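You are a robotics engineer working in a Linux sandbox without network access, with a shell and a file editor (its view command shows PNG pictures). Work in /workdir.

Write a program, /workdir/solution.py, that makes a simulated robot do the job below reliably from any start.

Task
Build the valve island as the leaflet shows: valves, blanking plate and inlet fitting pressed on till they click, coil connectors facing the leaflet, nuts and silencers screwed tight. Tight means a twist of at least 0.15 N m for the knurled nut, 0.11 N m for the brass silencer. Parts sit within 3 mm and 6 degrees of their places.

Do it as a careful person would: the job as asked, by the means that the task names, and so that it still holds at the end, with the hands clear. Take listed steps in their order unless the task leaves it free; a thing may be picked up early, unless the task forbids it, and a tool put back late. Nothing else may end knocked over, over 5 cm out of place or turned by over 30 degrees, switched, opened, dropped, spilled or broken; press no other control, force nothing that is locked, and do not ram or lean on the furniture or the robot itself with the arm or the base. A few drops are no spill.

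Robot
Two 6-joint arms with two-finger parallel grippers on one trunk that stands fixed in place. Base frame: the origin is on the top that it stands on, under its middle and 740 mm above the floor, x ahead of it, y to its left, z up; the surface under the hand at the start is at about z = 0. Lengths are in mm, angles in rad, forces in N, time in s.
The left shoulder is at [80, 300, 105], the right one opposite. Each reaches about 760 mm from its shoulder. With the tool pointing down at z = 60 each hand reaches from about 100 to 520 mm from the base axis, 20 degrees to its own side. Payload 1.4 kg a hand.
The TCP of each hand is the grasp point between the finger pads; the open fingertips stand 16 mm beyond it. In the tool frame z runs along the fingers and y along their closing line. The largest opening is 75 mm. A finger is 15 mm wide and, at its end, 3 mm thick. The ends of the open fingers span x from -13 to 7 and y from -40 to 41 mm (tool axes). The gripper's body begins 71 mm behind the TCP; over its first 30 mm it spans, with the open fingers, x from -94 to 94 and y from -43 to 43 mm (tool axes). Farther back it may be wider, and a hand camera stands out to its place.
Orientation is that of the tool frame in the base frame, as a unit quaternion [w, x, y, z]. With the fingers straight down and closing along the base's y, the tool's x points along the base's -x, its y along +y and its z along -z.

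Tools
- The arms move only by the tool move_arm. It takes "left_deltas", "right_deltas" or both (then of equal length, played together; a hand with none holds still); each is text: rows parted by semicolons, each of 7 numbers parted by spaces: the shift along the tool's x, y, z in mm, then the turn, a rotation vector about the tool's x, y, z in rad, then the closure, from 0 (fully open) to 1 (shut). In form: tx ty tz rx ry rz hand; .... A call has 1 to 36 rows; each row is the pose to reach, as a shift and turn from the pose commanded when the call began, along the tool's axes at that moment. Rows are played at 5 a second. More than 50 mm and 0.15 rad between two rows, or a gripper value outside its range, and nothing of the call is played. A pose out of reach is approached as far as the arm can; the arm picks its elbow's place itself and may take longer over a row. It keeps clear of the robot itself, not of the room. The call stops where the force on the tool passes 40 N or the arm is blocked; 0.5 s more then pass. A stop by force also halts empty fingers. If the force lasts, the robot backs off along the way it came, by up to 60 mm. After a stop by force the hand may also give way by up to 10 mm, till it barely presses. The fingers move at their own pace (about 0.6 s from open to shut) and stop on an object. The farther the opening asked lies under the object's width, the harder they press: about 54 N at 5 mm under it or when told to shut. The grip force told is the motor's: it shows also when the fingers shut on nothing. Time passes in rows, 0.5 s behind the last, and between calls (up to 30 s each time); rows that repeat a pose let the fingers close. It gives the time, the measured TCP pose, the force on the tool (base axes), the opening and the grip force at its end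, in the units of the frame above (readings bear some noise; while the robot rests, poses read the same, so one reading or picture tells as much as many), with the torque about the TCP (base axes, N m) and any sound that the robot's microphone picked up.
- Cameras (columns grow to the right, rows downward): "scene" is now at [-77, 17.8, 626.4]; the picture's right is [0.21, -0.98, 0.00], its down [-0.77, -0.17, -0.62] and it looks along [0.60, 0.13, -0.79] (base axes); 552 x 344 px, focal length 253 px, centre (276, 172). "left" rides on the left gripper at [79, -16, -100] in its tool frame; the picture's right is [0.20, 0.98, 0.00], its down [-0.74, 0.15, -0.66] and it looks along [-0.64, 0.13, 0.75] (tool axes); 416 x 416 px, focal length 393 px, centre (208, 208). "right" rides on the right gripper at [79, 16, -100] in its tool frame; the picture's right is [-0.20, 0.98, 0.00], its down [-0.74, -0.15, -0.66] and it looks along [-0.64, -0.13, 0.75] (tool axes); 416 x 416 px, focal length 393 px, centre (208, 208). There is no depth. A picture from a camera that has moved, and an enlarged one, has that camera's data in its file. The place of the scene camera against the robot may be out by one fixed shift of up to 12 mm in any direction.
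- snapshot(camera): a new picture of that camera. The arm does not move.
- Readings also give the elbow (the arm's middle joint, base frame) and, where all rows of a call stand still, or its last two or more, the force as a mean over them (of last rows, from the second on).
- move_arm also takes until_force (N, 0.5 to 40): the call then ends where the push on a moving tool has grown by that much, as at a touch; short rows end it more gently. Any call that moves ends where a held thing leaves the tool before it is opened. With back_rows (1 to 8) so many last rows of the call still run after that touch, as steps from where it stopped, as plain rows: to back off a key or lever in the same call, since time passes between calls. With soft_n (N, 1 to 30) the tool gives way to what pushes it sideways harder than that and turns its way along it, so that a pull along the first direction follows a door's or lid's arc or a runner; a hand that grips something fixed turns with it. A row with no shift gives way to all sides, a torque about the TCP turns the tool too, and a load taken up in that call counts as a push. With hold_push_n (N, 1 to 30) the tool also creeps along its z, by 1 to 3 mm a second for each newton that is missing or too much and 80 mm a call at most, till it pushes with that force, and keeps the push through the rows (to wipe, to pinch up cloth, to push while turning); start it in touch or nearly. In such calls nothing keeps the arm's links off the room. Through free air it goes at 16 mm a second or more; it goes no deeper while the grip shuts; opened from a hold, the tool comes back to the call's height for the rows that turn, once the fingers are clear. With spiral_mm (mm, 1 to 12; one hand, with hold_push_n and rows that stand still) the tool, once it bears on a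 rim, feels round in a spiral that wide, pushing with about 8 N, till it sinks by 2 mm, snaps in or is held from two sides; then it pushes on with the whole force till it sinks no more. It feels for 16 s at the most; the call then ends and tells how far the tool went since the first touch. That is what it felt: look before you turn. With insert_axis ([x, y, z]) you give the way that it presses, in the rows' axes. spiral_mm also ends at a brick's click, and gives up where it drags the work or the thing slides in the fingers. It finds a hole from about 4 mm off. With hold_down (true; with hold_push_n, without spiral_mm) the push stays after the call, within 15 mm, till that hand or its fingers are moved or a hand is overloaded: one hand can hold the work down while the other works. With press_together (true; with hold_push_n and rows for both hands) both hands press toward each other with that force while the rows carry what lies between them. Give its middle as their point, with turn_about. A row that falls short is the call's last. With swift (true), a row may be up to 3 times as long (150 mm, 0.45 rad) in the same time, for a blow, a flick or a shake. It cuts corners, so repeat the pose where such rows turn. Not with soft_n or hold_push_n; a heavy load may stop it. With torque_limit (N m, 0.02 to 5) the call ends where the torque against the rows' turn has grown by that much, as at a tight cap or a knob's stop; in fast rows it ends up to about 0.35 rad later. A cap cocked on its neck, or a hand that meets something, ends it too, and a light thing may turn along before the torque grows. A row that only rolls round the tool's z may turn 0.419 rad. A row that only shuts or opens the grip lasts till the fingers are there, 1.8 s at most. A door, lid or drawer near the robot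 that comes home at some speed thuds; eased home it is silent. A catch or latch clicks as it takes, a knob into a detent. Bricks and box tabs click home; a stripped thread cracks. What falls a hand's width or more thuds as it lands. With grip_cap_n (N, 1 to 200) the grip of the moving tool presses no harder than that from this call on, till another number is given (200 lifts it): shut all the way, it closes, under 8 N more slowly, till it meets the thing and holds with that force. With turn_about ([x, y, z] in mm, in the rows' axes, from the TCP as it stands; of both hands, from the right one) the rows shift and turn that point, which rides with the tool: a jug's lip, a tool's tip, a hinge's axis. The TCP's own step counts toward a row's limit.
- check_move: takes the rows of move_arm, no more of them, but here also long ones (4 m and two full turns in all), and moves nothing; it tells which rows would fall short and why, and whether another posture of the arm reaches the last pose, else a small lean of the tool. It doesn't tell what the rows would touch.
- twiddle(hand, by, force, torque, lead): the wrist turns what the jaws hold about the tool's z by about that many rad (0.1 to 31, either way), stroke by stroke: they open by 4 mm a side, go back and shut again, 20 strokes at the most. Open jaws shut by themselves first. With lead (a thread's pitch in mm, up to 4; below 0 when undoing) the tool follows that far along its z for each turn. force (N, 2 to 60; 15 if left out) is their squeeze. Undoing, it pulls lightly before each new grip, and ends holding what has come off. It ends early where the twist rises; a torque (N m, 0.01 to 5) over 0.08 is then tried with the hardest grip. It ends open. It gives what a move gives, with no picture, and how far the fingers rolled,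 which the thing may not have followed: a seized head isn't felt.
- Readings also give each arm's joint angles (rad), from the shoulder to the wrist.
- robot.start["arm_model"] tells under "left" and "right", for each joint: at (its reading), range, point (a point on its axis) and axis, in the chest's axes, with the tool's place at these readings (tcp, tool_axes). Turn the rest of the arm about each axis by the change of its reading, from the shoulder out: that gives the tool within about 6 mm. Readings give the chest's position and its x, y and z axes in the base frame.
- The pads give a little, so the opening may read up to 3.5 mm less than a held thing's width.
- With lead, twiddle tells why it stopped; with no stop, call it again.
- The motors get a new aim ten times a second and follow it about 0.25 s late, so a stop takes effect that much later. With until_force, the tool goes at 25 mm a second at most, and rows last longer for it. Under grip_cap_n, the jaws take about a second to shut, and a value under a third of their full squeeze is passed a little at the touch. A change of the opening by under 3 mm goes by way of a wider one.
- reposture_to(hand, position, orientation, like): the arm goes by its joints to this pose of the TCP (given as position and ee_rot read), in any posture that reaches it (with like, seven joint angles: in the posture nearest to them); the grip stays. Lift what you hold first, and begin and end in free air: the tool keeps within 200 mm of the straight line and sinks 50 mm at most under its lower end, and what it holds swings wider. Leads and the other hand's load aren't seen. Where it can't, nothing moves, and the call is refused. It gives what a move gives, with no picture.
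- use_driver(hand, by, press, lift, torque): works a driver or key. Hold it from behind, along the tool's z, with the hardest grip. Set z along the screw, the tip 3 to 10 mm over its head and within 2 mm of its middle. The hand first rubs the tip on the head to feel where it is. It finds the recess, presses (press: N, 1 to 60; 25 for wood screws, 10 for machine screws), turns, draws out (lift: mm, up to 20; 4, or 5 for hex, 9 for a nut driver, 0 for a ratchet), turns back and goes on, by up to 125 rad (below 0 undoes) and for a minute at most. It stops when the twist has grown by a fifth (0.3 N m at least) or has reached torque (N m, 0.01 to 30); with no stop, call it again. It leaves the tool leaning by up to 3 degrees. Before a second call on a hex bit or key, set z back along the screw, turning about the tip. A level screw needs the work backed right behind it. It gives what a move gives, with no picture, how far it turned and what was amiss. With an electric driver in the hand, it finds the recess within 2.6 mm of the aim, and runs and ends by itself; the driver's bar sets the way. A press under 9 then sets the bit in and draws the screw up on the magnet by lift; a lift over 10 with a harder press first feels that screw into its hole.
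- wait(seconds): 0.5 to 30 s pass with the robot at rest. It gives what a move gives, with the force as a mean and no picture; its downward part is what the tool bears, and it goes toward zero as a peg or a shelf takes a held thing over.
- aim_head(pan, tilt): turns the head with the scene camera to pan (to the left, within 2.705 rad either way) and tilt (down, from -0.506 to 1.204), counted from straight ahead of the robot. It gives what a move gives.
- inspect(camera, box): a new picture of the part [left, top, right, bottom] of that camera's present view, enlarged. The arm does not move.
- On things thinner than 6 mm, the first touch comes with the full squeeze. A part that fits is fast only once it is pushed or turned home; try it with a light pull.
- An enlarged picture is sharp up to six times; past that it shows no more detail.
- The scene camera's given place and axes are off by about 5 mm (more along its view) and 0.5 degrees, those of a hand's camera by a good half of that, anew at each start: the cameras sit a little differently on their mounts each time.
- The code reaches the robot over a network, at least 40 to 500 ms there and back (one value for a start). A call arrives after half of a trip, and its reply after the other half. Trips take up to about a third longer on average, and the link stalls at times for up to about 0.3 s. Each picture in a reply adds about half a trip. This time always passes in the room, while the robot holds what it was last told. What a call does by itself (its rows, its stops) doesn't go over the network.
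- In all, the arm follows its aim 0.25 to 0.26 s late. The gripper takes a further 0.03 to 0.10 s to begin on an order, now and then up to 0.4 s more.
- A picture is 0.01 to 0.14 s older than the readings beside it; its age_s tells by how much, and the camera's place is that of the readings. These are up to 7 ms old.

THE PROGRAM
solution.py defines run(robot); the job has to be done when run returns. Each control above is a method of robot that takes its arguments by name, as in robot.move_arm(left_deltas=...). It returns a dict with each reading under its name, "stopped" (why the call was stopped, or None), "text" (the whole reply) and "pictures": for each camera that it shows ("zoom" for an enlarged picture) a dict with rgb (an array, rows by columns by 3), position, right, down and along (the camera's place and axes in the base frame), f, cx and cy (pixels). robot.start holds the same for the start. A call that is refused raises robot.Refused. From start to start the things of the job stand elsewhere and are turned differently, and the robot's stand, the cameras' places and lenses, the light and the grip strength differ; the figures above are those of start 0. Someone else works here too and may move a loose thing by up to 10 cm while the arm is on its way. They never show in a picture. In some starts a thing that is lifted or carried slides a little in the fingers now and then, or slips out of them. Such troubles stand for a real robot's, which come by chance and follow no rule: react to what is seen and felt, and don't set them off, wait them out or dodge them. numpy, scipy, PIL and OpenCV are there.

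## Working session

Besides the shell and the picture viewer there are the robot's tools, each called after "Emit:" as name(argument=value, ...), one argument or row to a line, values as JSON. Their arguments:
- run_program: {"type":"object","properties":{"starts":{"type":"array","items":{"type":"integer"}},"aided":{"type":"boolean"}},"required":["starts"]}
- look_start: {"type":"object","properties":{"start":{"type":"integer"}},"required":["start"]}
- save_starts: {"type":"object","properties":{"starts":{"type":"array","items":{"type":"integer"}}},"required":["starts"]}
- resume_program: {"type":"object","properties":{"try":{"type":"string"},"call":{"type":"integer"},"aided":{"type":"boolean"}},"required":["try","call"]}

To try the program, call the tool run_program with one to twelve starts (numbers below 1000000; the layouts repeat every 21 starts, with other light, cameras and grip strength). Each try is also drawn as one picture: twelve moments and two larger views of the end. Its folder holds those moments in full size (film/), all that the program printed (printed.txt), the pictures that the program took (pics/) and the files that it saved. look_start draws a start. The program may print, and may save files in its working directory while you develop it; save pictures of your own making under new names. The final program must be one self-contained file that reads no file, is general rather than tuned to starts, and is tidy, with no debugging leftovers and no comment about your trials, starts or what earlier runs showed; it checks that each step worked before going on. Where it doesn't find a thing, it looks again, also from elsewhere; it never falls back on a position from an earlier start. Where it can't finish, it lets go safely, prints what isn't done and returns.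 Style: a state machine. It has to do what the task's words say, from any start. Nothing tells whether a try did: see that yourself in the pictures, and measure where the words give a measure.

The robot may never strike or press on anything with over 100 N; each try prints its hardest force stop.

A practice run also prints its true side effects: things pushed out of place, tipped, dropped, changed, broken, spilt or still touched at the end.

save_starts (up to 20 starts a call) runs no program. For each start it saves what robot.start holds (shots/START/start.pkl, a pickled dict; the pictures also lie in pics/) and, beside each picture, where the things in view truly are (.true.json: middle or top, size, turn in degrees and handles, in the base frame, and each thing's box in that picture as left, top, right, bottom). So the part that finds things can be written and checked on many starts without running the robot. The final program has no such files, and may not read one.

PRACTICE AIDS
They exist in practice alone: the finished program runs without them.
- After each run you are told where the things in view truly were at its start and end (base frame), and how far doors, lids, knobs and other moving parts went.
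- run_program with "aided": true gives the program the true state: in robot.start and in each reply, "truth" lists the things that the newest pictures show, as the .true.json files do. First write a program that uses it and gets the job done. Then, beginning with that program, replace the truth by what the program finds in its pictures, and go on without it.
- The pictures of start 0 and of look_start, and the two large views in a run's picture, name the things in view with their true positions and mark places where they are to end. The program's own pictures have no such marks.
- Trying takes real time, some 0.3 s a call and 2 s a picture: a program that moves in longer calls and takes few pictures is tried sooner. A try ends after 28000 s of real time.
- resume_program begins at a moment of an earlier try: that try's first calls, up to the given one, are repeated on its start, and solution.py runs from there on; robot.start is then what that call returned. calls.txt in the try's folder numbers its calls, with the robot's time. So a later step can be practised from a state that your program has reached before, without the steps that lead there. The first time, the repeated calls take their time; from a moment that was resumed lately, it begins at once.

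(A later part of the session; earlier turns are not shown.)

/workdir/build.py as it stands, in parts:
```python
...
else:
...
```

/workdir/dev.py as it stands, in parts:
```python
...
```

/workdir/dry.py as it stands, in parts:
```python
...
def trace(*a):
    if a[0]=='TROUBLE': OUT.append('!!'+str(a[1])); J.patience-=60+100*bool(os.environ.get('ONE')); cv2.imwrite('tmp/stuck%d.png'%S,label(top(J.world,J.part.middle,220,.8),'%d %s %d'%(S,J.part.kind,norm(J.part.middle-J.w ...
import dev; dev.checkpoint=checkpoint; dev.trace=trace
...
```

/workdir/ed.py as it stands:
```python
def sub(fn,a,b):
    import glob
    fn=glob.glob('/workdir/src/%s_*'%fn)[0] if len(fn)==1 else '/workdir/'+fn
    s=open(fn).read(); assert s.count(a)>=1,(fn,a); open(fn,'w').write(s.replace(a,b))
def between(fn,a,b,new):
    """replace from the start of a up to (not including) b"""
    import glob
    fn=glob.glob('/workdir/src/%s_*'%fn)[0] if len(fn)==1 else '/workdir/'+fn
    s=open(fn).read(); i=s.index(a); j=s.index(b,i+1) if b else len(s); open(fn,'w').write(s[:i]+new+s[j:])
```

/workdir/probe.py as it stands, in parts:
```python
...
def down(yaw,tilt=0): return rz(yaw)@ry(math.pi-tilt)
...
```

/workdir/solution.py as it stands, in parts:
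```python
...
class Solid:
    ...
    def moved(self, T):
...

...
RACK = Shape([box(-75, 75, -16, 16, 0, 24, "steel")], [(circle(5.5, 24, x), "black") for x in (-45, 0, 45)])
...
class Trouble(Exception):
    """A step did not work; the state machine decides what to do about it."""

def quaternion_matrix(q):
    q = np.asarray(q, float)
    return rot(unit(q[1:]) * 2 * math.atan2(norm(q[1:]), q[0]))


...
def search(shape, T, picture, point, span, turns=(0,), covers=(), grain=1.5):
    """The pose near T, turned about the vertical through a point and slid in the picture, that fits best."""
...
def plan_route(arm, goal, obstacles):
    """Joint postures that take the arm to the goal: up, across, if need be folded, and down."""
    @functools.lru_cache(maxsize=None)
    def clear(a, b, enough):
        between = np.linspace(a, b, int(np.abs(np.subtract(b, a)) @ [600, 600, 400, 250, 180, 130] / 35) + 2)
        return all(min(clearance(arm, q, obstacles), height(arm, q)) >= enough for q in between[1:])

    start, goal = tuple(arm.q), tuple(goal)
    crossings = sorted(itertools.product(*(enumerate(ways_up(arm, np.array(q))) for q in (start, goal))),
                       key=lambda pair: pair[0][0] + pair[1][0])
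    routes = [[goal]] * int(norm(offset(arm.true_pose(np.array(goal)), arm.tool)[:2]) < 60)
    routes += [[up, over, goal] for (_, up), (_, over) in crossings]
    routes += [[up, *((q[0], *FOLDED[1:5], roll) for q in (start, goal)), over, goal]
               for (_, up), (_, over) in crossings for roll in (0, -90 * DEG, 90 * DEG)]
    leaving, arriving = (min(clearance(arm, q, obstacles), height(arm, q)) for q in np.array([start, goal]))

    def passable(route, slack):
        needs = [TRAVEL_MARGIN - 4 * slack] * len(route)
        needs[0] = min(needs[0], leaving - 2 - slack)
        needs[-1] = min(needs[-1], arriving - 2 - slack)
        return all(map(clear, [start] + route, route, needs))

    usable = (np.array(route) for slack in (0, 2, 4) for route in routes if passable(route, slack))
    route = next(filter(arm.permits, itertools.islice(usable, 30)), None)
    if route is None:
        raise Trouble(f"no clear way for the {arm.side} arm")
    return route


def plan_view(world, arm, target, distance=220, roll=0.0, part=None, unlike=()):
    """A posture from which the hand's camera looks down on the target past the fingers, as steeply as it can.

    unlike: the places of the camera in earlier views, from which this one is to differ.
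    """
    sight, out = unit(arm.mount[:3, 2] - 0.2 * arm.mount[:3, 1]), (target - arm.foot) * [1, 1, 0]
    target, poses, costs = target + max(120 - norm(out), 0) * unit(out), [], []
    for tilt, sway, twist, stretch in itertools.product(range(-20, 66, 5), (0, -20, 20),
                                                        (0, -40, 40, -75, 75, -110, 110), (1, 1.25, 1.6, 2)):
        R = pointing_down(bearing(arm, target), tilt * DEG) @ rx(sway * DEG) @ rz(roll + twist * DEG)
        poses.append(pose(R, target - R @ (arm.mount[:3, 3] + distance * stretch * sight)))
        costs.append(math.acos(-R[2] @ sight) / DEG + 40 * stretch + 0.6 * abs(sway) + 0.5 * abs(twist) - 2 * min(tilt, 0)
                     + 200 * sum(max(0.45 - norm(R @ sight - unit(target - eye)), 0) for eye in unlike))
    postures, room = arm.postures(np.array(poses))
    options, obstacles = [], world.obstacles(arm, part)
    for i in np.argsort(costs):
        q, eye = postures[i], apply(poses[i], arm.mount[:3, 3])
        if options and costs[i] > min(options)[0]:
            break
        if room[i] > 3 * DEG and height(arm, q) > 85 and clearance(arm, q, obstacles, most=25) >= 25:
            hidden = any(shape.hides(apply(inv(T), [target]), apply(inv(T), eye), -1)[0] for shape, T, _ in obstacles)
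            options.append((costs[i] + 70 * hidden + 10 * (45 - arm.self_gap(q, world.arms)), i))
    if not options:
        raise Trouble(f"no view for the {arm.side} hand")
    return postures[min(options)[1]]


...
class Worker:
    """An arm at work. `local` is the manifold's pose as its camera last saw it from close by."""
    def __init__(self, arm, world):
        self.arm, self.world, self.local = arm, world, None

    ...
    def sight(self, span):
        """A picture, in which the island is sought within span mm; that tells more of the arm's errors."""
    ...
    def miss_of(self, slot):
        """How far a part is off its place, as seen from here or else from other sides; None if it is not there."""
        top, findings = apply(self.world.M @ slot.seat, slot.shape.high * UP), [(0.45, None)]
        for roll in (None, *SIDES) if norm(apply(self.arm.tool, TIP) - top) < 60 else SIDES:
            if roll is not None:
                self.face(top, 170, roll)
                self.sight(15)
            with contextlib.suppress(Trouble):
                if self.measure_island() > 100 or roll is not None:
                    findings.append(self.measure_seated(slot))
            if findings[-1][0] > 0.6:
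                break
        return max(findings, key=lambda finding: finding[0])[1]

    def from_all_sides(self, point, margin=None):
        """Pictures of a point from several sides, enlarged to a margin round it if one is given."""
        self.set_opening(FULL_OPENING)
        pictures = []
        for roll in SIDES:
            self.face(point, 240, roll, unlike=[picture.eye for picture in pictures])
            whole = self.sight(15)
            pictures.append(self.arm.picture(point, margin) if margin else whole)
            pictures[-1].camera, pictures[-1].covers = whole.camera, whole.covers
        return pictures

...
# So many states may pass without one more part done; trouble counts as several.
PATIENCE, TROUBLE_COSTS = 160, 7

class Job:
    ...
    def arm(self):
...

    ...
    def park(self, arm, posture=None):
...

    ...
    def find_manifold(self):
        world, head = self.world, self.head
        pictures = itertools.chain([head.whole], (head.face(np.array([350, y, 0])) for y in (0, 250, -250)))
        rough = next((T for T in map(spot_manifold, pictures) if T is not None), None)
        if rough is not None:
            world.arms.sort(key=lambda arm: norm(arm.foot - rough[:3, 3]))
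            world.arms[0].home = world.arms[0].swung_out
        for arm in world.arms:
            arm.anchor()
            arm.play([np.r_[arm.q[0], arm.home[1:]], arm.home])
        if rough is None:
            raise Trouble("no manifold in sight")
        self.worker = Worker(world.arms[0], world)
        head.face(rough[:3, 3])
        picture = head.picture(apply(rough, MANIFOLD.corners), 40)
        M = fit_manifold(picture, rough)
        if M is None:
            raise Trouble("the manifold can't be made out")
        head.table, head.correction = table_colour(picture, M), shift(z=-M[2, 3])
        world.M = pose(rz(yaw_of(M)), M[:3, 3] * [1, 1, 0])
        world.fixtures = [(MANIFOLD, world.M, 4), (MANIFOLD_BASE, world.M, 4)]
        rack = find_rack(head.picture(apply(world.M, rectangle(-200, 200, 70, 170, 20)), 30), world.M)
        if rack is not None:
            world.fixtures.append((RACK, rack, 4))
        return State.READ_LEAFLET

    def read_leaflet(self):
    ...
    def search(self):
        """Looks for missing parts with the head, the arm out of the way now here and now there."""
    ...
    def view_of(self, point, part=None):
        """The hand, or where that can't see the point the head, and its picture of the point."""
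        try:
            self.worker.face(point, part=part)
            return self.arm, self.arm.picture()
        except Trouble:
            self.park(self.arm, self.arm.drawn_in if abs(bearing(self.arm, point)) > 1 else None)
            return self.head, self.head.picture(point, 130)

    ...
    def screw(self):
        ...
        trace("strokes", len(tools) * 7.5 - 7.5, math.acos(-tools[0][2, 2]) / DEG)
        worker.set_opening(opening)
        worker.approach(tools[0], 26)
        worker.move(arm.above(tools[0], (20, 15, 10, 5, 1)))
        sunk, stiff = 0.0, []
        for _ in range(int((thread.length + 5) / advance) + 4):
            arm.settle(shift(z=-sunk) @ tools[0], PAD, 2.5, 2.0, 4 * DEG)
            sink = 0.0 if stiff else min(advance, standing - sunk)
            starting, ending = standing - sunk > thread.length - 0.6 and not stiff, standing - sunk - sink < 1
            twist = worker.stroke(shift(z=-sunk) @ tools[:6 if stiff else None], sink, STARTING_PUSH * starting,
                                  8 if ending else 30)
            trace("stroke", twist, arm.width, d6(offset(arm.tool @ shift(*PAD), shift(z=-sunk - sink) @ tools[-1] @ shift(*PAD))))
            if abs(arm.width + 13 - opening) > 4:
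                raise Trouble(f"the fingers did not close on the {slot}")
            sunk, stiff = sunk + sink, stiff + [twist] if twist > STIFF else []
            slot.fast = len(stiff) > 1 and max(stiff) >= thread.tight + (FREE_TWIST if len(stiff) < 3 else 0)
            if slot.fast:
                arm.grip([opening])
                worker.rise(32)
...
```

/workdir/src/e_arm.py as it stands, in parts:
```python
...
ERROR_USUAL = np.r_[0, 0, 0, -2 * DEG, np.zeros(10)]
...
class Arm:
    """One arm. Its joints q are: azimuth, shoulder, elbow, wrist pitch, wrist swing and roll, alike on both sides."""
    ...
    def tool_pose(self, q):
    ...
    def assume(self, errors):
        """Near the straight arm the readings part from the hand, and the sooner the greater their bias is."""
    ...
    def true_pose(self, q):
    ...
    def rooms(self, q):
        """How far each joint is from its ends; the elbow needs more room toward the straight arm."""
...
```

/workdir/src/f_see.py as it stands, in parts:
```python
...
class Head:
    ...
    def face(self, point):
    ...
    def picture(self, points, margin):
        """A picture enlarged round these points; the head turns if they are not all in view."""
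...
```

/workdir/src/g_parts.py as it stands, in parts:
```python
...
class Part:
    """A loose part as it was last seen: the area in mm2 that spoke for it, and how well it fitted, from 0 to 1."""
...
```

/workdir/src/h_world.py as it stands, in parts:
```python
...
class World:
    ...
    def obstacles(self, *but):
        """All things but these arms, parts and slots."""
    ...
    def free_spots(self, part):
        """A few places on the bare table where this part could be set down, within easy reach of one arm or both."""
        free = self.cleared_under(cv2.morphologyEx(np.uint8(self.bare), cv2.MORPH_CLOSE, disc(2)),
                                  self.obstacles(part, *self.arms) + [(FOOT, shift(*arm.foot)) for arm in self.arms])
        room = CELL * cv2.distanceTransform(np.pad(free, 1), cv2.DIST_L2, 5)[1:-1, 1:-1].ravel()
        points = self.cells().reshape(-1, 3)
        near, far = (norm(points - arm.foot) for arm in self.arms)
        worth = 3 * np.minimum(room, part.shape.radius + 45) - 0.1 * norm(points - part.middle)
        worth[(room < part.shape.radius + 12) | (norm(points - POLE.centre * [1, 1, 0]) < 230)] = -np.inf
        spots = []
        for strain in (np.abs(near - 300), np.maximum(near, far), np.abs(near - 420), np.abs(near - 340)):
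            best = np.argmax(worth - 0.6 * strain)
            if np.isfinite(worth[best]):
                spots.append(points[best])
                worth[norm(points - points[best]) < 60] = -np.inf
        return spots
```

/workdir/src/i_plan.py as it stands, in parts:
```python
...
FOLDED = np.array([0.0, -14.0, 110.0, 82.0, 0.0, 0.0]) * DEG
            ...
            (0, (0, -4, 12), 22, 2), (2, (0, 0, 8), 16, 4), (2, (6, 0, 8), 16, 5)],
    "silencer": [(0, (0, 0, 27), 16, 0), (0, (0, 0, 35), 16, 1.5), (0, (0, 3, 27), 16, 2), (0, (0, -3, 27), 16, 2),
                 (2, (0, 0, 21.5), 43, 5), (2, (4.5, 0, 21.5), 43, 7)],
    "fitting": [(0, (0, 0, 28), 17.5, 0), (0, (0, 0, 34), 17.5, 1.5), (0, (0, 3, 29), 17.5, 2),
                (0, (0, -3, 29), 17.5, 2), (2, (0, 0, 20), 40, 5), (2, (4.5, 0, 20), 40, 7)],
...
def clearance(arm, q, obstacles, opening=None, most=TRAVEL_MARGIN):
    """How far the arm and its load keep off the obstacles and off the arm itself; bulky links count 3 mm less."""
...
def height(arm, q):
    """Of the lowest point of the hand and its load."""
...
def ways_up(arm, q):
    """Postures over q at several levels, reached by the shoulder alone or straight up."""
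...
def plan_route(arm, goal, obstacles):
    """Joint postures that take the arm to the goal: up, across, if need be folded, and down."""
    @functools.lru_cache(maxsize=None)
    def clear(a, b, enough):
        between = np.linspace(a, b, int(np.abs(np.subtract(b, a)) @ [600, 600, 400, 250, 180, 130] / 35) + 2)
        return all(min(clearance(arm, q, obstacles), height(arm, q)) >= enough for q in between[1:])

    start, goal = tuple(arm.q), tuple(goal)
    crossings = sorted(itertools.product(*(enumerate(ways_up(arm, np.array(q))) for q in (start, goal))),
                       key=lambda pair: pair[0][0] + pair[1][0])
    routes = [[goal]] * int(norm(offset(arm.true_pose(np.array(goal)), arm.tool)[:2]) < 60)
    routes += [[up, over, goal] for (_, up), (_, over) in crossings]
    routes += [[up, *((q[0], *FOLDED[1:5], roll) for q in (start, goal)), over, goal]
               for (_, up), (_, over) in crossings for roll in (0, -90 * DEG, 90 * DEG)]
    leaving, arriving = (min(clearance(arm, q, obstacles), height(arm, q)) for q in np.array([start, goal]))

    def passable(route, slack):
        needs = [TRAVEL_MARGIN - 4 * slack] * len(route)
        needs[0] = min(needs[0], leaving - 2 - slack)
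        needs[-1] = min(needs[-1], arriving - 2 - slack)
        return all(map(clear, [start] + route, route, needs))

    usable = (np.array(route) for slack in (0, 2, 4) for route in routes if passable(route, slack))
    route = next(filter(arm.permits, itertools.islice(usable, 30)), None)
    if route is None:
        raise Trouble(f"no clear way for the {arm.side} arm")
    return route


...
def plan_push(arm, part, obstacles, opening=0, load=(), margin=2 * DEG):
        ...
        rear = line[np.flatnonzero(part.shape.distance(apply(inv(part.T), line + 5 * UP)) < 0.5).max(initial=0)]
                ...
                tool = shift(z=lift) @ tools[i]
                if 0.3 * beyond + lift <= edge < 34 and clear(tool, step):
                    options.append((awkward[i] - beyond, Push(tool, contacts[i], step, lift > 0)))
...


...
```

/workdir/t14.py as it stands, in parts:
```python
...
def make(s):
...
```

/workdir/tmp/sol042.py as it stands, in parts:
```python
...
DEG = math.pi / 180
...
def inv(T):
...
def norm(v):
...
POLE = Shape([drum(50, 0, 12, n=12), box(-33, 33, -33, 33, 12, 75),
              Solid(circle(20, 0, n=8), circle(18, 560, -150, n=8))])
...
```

```bash
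cd /workdir; cat tmp/d6.txt
```

```text
0 36s done 16 moves 25 gre30s> blu50s> PUSH:yel@706/t52/192r blu50s> PUSH:pla@729/t68/200r pla30w(2)> yel40s CAL nut40(3)
1 29s done 16 moves 25 PUSH:red@711/t72/200r gre30s coi0w>
2 37s done 16 moves 26 PUSH:coi@438/t8/104r coi30w> yel15s CAL bluO10> coi30(3)>
3 31s done 16 moves 24 PUSH:coi@574/t28/80r red50s> PUSH:nut@698/t52/152r gre30s coi30w>
4 37s done 16 moves 23 coi20w> PUSH:coi@607/t40/136r PUSH:nut@651/t48/136r
5 32s done 16 moves 29 coi0w> PUSH:nut@630/t44/176r PUSH:coi@681/t64/103r red50s> PUSH:coi@733/t68/200r coi40(2)> CAL greO0>
6 65s done 16 moves 21 coi20(2) CAL coiO-20>
7 74s done 16 moves 26 CAL PUSH:coi@454/t8/96r PUSH:pla@435/t4/112r gre62s
8 35s done 16 moves 26 PUSH:pla@611/t36/144r PUSH:blu@677/t60/200r red50s> PUSH:yel@746/t72/104r yel62s> coi-10w>
9 41s done 16 moves 22 red0s> CAL plaO0> yelO-20s>
10 36s done 16 moves 24 nut-10(3)> CAL redO0> coiO40> coi50w>
11 40s done 16 moves 26 PUSH:gre@707/t72/200r yel50s> PUSH:red@741/t68/191r red40s yel50s>
12 143s done 1 moves 7 blu50s> PUSH:yel@758/t76/200r gre62s> !!the silencer can't be got at !!the silencer can't be got at !!the silencer can't be got at
13 70s done 16 moves 24 PUSH:coi@625/t44/127r red0s CAL bluO30s coi-10w(3)>
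14 54s done 7 moves 17 sil-15w> red50s> PUSH:pla@750/t76/200r red56s> PUSH:pla@585/t32/72r pla30w(2)> gre62s> !!no clear way for the left arm SEARCH
15 66s done 16 moves 22 PUSH:fit@353/t0/144 gre-20s<16>>
16 179s done 11 moves 23 HEAD HEAD PUSH:coi@91/t24/144r [97] yel0s coi10<17> !!no clear way for the left arm !!no clear way for the left arm !!no clear way for the left arm
17 36s done 16 moves 22 pla0<15> CAL redO-10
18 34s done 16 moves 28 PUSH:coi@655/t56/144r coi30w> PUSH:coi@696/t68/152r coi40(2)> CAL
19 41s done 16 moves 25 CAL nutO40(3)> PUSH:coi@553/t24/48r PUSH:coi@691/t68/199r blu50s> PUSH:nut@701/t48/184r nut40(3)
```

```bash
cd /workdir; sleep 200; cat tmp/d5.txt | grep -E "!!|timeout|SEARCH"; python3 - <<'E'
s=open('/workdir/dry.py').read()
s=s.replace("    if a[0]=='TROUBLE': OUT","    if a[0]=='TROUBLE' and os.environ.get('ONE'): pickle.dump((J.world.loose and [(p.kind,p.T) for p in J.world.loose],[(A.q,A.width,A.load and (A.load.kind,A.load.T)) for A in J.world.arms],[s.filled for s in J.world.slots],GOAL,J.world.arms.index(J.arm)),open('tmp/stuck%d.pkl'%S,'wb'))\n    if a[0]=='TROUBLE': OUT")
s=s.replace("60+100*bool","60+300*bool")
open('/workdir/dry.py','w').write(s)
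E
ALL=1 ONE=1 TO=300 J4=-6.3 ./dall 12 14 16
```

```text
Still running in the background as job /tmp/bash_jobs.1000/3a6b1a2758cd (pid 14596).
```

```bash
cd /workdir; cat /tmp/bash_jobs.1000/3a6b1a2758cd/stdout; cat tmp/d5.txt | grep -E "!!|timeout|SEARCH"; wc -l tmp/d5.txt; cat > stuck.py <<'E'
from t14 import *
def stuck(S,j4):
    loose,arms,filled,goal,i=pickle.load(open('tmp/stuck%d.pkl'%S,'rb')); W=make(S)
    W.loose=[Part(k,T,1,1) for k,T in loose]
    for s,f in zip(W.slots,filled): s.filled=s.fast=s.done=f
    for A,(q,w,l) in zip(W.arms,arms):
        e=ERROR_USUAL.copy(); e[3]=j4*DEG; A.assume(e); A.home=A.swung_out if A is W.arms[0] else A.drawn_in
        A.told=A.commanded=inv(A.bias)@A.tool_pose(q); A.width=w; A.load=l and Part(*l,1,1)
    Arm.permits=lambda *a,**k:True
    return W,W.arms[i],goal
E
cat > tmp/q.py <<'E'
from stuck import *
for S in (14,16):
    W,A,g=stuck(S,-6.3); ob=W.obstacles(A)
    for q in (A.q,g):
        print(S,A.load and A.load.kind,q/DEG,A.rooms(q)/DEG,A.true_pose(q)[:3,3],clearance(A,q,ob),height(A,q))
        for u in ways_up(A,q):
            u=np.array(u); print('   ',u/DEG,'%.0f'%height(A,u),[int(clearance(A,x,ob)) for x in np.linspace(q,u,8)])
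E
./py tmp/q.py
```

```text
12 229s done 1 moves 5 blu50s> PUSH:yel@758/t76/200r sil30 gre62s> !!the silencer can't be got at
14 116s done 7 moves 16 nut0> sil-15w> red50s> PUSH:pla@750/t76/200r sil40 sil0 fit0 red56s> PUSH:pla@585/t32/72r pla30w(2)> pla0 blu10 red10 yel10 gre62s> !!no clear way for the left arm
0 tmp/d5.txt
14 green [ -4.6   39.77  80.45   6.2  -21.   -11.71] [152.37  71.66   8.22  77.87  67.   106.29] [672.4  302.1   82.54] 14.389191784032718 25.17066004491846
    [ -4.6   33.77  80.45   6.2  -21.   -11.71] 86 [14, 18, 20, 20, 22, 22, 22, 22]
    [ -4.61  37.11  71.02  18.28 -21.   -11.72] 85 [14, 18, 19, 19, 20, 22, 22, 22]
    [ -4.61  11.56  90.51  50.14 -10.5  -11.71] 86 [14, 16, 22, 22, 22, 22, 22, 22]
    [ -4.6   27.77  80.45   6.2  -21.   -11.71] 136 [14, 20, 22, 22, 22, 22, 22, 22]
    [ -4.63  36.56  61.29  27.54 -21.06 -11.65] 135 [14, 20, 21, 22, 22, 22, 22, 22]
    [ -4.62  11.28  85.65  54.77 -10.53 -11.68] 110 [14, 17, 22, 22, 22, 22, 22, 22]
    [ -4.6   20.77  80.45   6.2  -21.   -11.71] 191 [14, 20, 22, 22, 22, 22, 22, 22]
    [ -4.78  32.08  62.15  22.98 -21.49 -11.05] 184 [14, 22, 22, 22, 22, 22, 22, 22]
14 green [-138.67   -2.78  136.71   -9.16    9.99    5.37] [ 34.33  81.27  24.92  72.54  74.92 110.42] [-267.27   45.2    89.74] 22.0 32.399999999999935
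    [-138.67  -11.78  136.71   -9.16    9.99    5.37] 86 [22, 22, 22, 22, 22, 22, 22, 22]
    [-138.67   -7.95  128.28    4.44    9.99    5.37] 85 [22, 22, 22, 22, 22, 22, 22, 22]
    [-138.67  -10.97  119.14   43.22    4.99    5.37] 62 [22, 22, 22, 22, 22, 22, 22, 22]
    [-138.67  -23.78  136.71   -9.16    9.99    5.37] 136 [22, 22, 22, 22, 22, 22, 22, 22]
    [-138.67  -10.07  118.47   16.37    9.99    5.37] 135 [22, 22, 22, 22, 22, 22, 22, 22]
    [-138.67  -37.78  136.71   -9.16    9.99    5.37] 193 [22, 22, 22, 22, 22, 22, 22, 22]
    [-138.67   -9.73  105.67   28.83    9.99    5.37] 190 [22, 22, 22, 22, 22, 22, 22, 22]Traceback (most recent call last):
  File "/workdir/tmp/q.py", line 3, in <module>
    W,A,g=stuck(S,-6.3); ob=W.obstacles(A)
          ~~~~~^^^^^^^^
  File "/workdir/stuck.py", line 3, in stuck
    loose,arms,filled,goal,i=pickle.load(open('tmp/stuck%d.pkl'%S,'rb')); W=make(S)
                                         ~~~~^^^^^^^^^^^^^^^^^^^^^^^^^^
FileNotFoundError: [Errno 2] No such file or directory: 'tmp/stuck16.pkl'
```

```bash
cd /workdir; sleep 120; cat tmp/d5.txt | grep -E "!!|timeout|SEARCH|^16"; wc -l tmp/d5.txt; cat > tmp/e.py <<'E'
from ed import *
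sub('i','(0, (0, 0, 35), 16, 1.5)','(0, (0, 0, 36), 16, 1.5)')
sub('i','(0, (0, 0, 34), 17.5, 1.5)','(0, (0, 0, 36), 17.5, 2)')
sub('i','<= edge < 34','<= edge < 45')
sub('h','''(norm(points - POLE.centre * [1, 1, 0]) < 230)] = -np.inf''','''(norm(points - POLE.centre * [1, 1, 0]) < 230) | (points[:, 0] < 0)] = -np.inf''')
E
pgrep -f dry.py | wc -l
```

```text
9 73s done 6 moves 17 red0s> CAL plaO0> bluO0> yel30s !!no clear way for the right arm yel30s !!no clear way for the right arm yel30s !!no clear way for the right arm
13 172s done 6 moves 17 CAL plaO-10> red0s blu0s !!no clear way for the right arm blu0s !!no clear way for the right arm blu0s !!no clear way for the right arm
16 105s done 16 moves 21 PUSH:coi@91/t32/160r [97] yel0s
17 34s done 3 moves 11 sil-10<9> !!no clear way for the right arm !!no clear way for the right arm !!no clear way for the right arm
20 tmp/d5.txt
0
```

```bash
cd /workdir; ./py tmp/e.py; python3 build.py; (ALL=1 ONE=1 TO=400 J4=-6.3 ./dall 16; ) & ALL=1 ONE=1 TO=300 J4=5 ./dall 9;  ALL=1 ONE=1 TO=300 J4=5 ./dall 17; ALL=1 ONE=1 TO=300 J4=5 ./dall 13; wait; cat > tmp/q.py <<'E'
from stuck import *
np.set_printoptions(precision=0,suppress=True)
for S,j in ((16,-6.3),(9,5),(13,5),(17,5)):
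    try: W,A,g=stuck(S,j)
    except FileNotFoundError: continue
    ob=W.obstacles(A)
    for q in (A.q,g):
        print(S,A.load and A.load.kind,q/DEG,A.rooms(q).min()//DEG,A.true_pose(q)[:3,3],int(clearance(A,q,ob)),int(height(A,q)),[min(int(clearance(A,x,ob)) for x in np.linspace(q,u,8)) for u in ways_up(A,q)])
E
./py tmp/q.py
```

```text
9 28s done 6 moves 13 red0s> coi0> sil0 sil0 fit0 CAL plaO0> pla0 gre-10 bluO0> red0 yel30s !!no clear way for the right arm
17 28s done 3 moves 7 gre0> blu10> sil-10<9> sil30 fit0 pla10 !!no clear way for the right arm
16 109s done 11 moves 19 HEAD HEAD PUSH:coi@91/t24/144r gre10> sil0 sil30 [97] fit0 pla50> pla0 red-10 yel0s gre0 blu0 coi10<17> coi10 coi20 coi10 !!no clear way for the left arm
13 69s done 6 moves 13 fit40> gre-10> coi10> sil10 sil20 CAL plaO-10> fit0 pla0 red0s gre0 blu0s !!no clear way for the right arm
16 None [-78.  22.  76.  83.  22.  15.] 3.0 [ 84. -51. 136.] 22 113 [22, 22, 22, 22, 22, 22, 22, 22]
16 None [ -92.   36.   68.   84.  -10. -103.] 5.0 [  35. -129.   68.] 21 50 [21, 21, 15, 21, 21, 11, 21, 21, 9]
9 None [ 90.  27.  77.  67. -22.  94.] 10.0 [-45. 109. 129.] 22 111 [22, 22, -8, 22, 22, -9, 20, 22, -12]
9 None [ 99.  31.  70.  76. -30. -93.] 7.0 [-49.  90. 106.] 18 88 [18, 18, -20, -3, 5, -19, -20, -8, -20]
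13 None [ 83.  27.  75.  68. -22. -13.] 10.0 [ 51.  73. 115.] 22 94 [22, 22, 22, 22, 22, 22, 22, 22, 22]
13 None [90. 30. 71. 74.  0. 77.] 8.0 [ 19.  94. 106.] 22 89 [22, 22, -19, 18, 22, -20, 0, 16, -20]
17 None [ 82.  26.  84.  61. -22.  94.] 12.0 [ 17. 114. 103.] 22 85 [22, 22, 15, 22, 22, 11, 22, 22, 14]
17 None [ 98.  33.  75.  61.  -8. -56.] 9.0 [ 12. 113.  60.] 22 43 [22, 22, -20, 22, 22, -18, 22, 22, -10]
```

```bash
cd /workdir; cat > tmp/e.py <<'E'
from ed import *
sub('i','''    routes += [[up, *((q[0], *FOLDED''','''    routes += [[up, *(((start[0] + goal[0]) / 3, *q[1:]) for q in (up, over)), over, goal] for (_, up), (_, over) in crossings]
    routes += [[up, *((q[0], *FOLDED''')
sub('i','up, across, if need be folded, and down.','up, across, if need be swung toward the front or folded, and down.')
E
./py tmp/e.py; python3 build.py; cat > tmp/q.py <<'E'
from stuck import *
np.set_printoptions(precision=0,suppress=True)
for S,j in ((16,-6.3),(9,5),(13,5),(17,5)):
    W,A,g=stuck(S,j); t0=time.time()
    try: print(S,plan_route(A,g,W.obstacles(A))[:,0]/DEG,time.time()-t0)
    except Trouble as e: print(S,e,time.time()-t0)
E
./py tmp/q.py; for r in "140 1935 1946" "142 1152 1162" "142 1540 1551"; do set -- $r; ./raw 042_start$1 $2 $3 | cut -c1-200 | tail -n 9| head -7; done
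```

```text
16 [-78. -56. -56. -92. -92.] 2.380746364593506
9 [90. 63. 63. 99. 99.] 4.128191947937012
13 [83. 58. 58. 90. 90.] 2.0590217113494873
17 [82. 60. 60. 98. 98.] 1.1664769649505615
#1937 23 t 2947.5 F (-2.9 0.7 -1.2) M (-0.02 0.01 0.07) w 75.0 0.1 (657.6 234.9 148.7)
sight 0.0 0 [-10.9 -14.0 0.0 -0.0 -0.0 6.0]
#1941 36 t 2956.2 F (3.1 -0.5 1.5) M (0.02 0.03 0.0) w 75.0 0.0 (595.3 135.0 240.4)
#1942 11 t 2959.0 F (2.0 -0.3 2.8) M (0.01 -0.03 0.03) w 75.0 0.0 (596.9 130.7 277.1)
sight 0.0 0 [-3.2 -21.8 0.0 -0.0 -0.0 6.0]
stray nut 25 (0.42 [797.9 71.3 13.1] 31.12)
== 1944 t2959 PEER nut on the coil on the yellow valve | cpu 335 MB 238
#1154 23 t 2312.0 F (0.6 -0.2 1.2) M (-0.03 0.02 0.02) w 75.0 0.0 (200.2 -284.8 137.3)
#1156 10 t 2315.6 F (-1.2 -0.5 -0.9) M (0.02 -0.01 -0.02) w 75.0 0.0 (261.3 570.9 139.5)
== 1157 t2315 PEER coil on the yellow valve | cpu 355 MB 164
peer (coil) [186.6 488.2 0.0] [-80.0 -200.0 0.0]
#1159 12 t 2320.5 F (0.2 0.9 1.1) M (-0.01 0.0 -0.01) w 75.0 0.1 (200.5 444.9 141.3)
== 1160 t2320 PEER coil on the yellow valve | cpu 355 MB 164
peer (coil) [61.2 -219.2 0.0] [510.0 210.0 0.0]
sight 0.83 436 [0.2 -0.9 -0.0 0.5 0.0 -0.1]
#1545 21 t 3126.7 F (1.1 -0.9 0.5) M (0.02 -0.02 0.04) w 75.0 0.2 (187.0 205.8 151.7)
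sight 0.92 251 [-0.4 1.5 -0.5 -0.3 -0.1 0.2]
#1548 27 t 3134.8 F (-0.1 -0.6 0.0) M (0.02 0.0 -0.05) w 75.0 0.1 (178.9 180.7 153.2)
sight 0.82 409 [0.6 -0.2 0.5 0.4 0.2 -0.2]
stray coil 130 None
== 1549 t3134 PEER coil on the yellow valve | cpu 525 MB 186
```

```bash
cd /workdir; cat > tmp/e.py <<'E'
from ed import *
sub('e','''def quaternion_matrix(q):''','''class NoWay(Trouble):
    """No posture or route was found, and nothing has moved."""


def quaternion_matrix(q):''')
sub('i','raise Trouble(f"no clear way','raise NoWay(f"no clear way')
sub('i','raise Trouble(f"no view','raise NoWay(f"no view')
sub('k','''        except Trouble:
            self.park(self.arm, self.arm.drawn_in if''','''        except NoWay:
            self.park(self.arm, self.arm.drawn_in if''')
sub('j','''            self.face(point, 240, roll, unlike=[picture.eye for picture in pictures])
''','''            with contextlib.suppress(NoWay if pictures else ()):
                self.face(point, 240, roll, unlike=[picture.eye for picture in pictures])
''')
sub('j','''                self.face(top, 170, roll)
                self.sight(15)
''','''                with contextlib.suppress(NoWay if roll else ()):
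                    self.face(top, 170, roll)
                self.sight(15)
''')
sub('j','self.arm, self.world, self.local = arm, world, None','self.arm, self.world, self.local = arm, world, world.M')
sub('k','''        self.worker = Worker(world.arms[0], world)
        head.face(''','''        head.face(''')
sub('k','''            world.fixtures.append((RACK, rack, 4))
''','''            world.fixtures.append((RACK, rack, 4))
        self.worker = Worker(world.arms[0], world)
''')
sub('k','PATIENCE, TROUBLE_COSTS = 160, 7','PATIENCE, TROUBLE_COSTS = 220, 8')
sub('k','''            starting, ending = standing - sunk > thread.length - 0.6 and not stiff, standing - sunk - sink < 1
''','''            starting, ending = standing - sunk > thread.length - 0.6 and not stiff, standing - sunk - sink < 1
            starting = 1.6 * (not ending and not stiff and slot.kind == "nut") if VARIANT else starting
''')
E
./py tmp/e.py; cat x_stop.py; echo 'VARIANT=int(re.sub(r".*start","",os.getcwd()) if "start" in os.getcwd() else 0)%2==0' > x_var.py; grep -n "zoom_box" -A12 src/d_fit.py src/f_see.py | head -30; python3 build.py -x '_S["t"]>3400' -f x_stop.py -f x_var.py; tail -3 solution.py; cp -r src bak/src_044
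```

```text
_rec=Job.recover
def _recover(job):
    _S['recs']=_S.get('recs',0)+1
    if _S['recs']>MAXREC: raise _Stop()
    return _rec(job)
Job.recover=_recover
MAXREC=9
src/d_fit.py:202:def zoom_box(whole, points, margin):
src/d_fit.py-203-    """The part of a camera's whole view that holds the points and a margin in mm, enlarged six times at most."""
src/d_fit.py-204-    points = np.atleast_2d(points)
src/d_fit.py-205-    pixels = whole.project(points)
src/d_fit.py-206-    grow = margin * whole.scale(points.mean(0))
src/d_fit.py-207-    low, high = (pixels.min(0) - grow).clip(0, whole.size), (pixels.max(0) + grow).clip(0, whole.size)
src/d_fit.py-208-    half = whole.size / 2 * np.clip(((high - low) / whole.size).max(), 1 / 6, 1)
src/d_fit.py-209-    centre = ((low + high) / 2).clip(half, whole.size - half)
src/d_fit.py-210-    return [int(round(v)) for v in (*(centre - half), *(centre + half))]
src/d_fit.py-211-
src/d_fit.py-212-
--
src/f_see.py:126:        reply = self.robot.inspect(camera="scene", box=zoom_box(self.whole, points, margin))
src/f_see.py-127-        return self.placed(reply["pictures"]["zoom"])
    return _rec(job)
Job.recover=_recover
MAXREC=9
```

```bash
cd /workdir; cat build.py; grep -n VARIANT solution.py
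```

```text
"""build.py final | build.py [-r try call [STATE]] [-x 'stop expression'] [-f extra.py]"""
import sys,glob,re
a=sys.argv[1:]; s=''.join(open(f).read() for f in sorted(glob.glob('/workdir/src/*.py')))
if a==['final']:
    s=''.join(l for l in s.splitlines(True) if not re.match(r'\s*(trace|show|checkpoint)\(',l))
else:
    def opt(k):
        if k not in a: return []
        r=a[a.index(k)+1:]; return r[:next((i for i,x in enumerate(r) if x in('-r','-x','-f')),len(r))]
    r=opt('-r'); s+=open('/workdir/devtail.py').read()
    s+='RESUME = %r\ndef HOOK(job, state): return %s\n'%(r and [r[0],int(r[1]),*r[2:]],(opt('-x') or ['False'])[0])
    for f in opt('-f'): s+=open(f).read()
compile(s,'solution.py','exec'); open('/workdir/solution.py','w').write(s)
2915:            starting = 1.6 * (not ending and not stiff and slot.kind == "nut") if VARIANT else starting
```

```bash
cd /workdir; cat > x_var.py <<'E'
_m=re.search(r"start(\d+)",os.getcwd()); VARIANT=bool(_m) and int(_m[1])%2==0
E
python3 build.py -x '_S["t"]>3400' -f x_stop.py x_var.py; tail -2 solution.py; TO=300 J4=-6.3 ./dall 12 14
```

```text
MAXREC=9
_m=re.search(r"start(\d+)",os.getcwd()); VARIANT=bool(_m) and int(_m[1])%2==0
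12 64s done 16 moves 24 PUSH:sil@648/t48/128r blu50s> PUSH:yel@758/t76/144r gre56s yel50s> coi0w> coi-10(1)> CAL
14 58s done 16 moves 25 sil-15w> red50s> PUSH:pla@750/t76/200r red56s> PUSH:pla@585/t32/72r pla30w(2)> gre62s> coi10w<17>>
```

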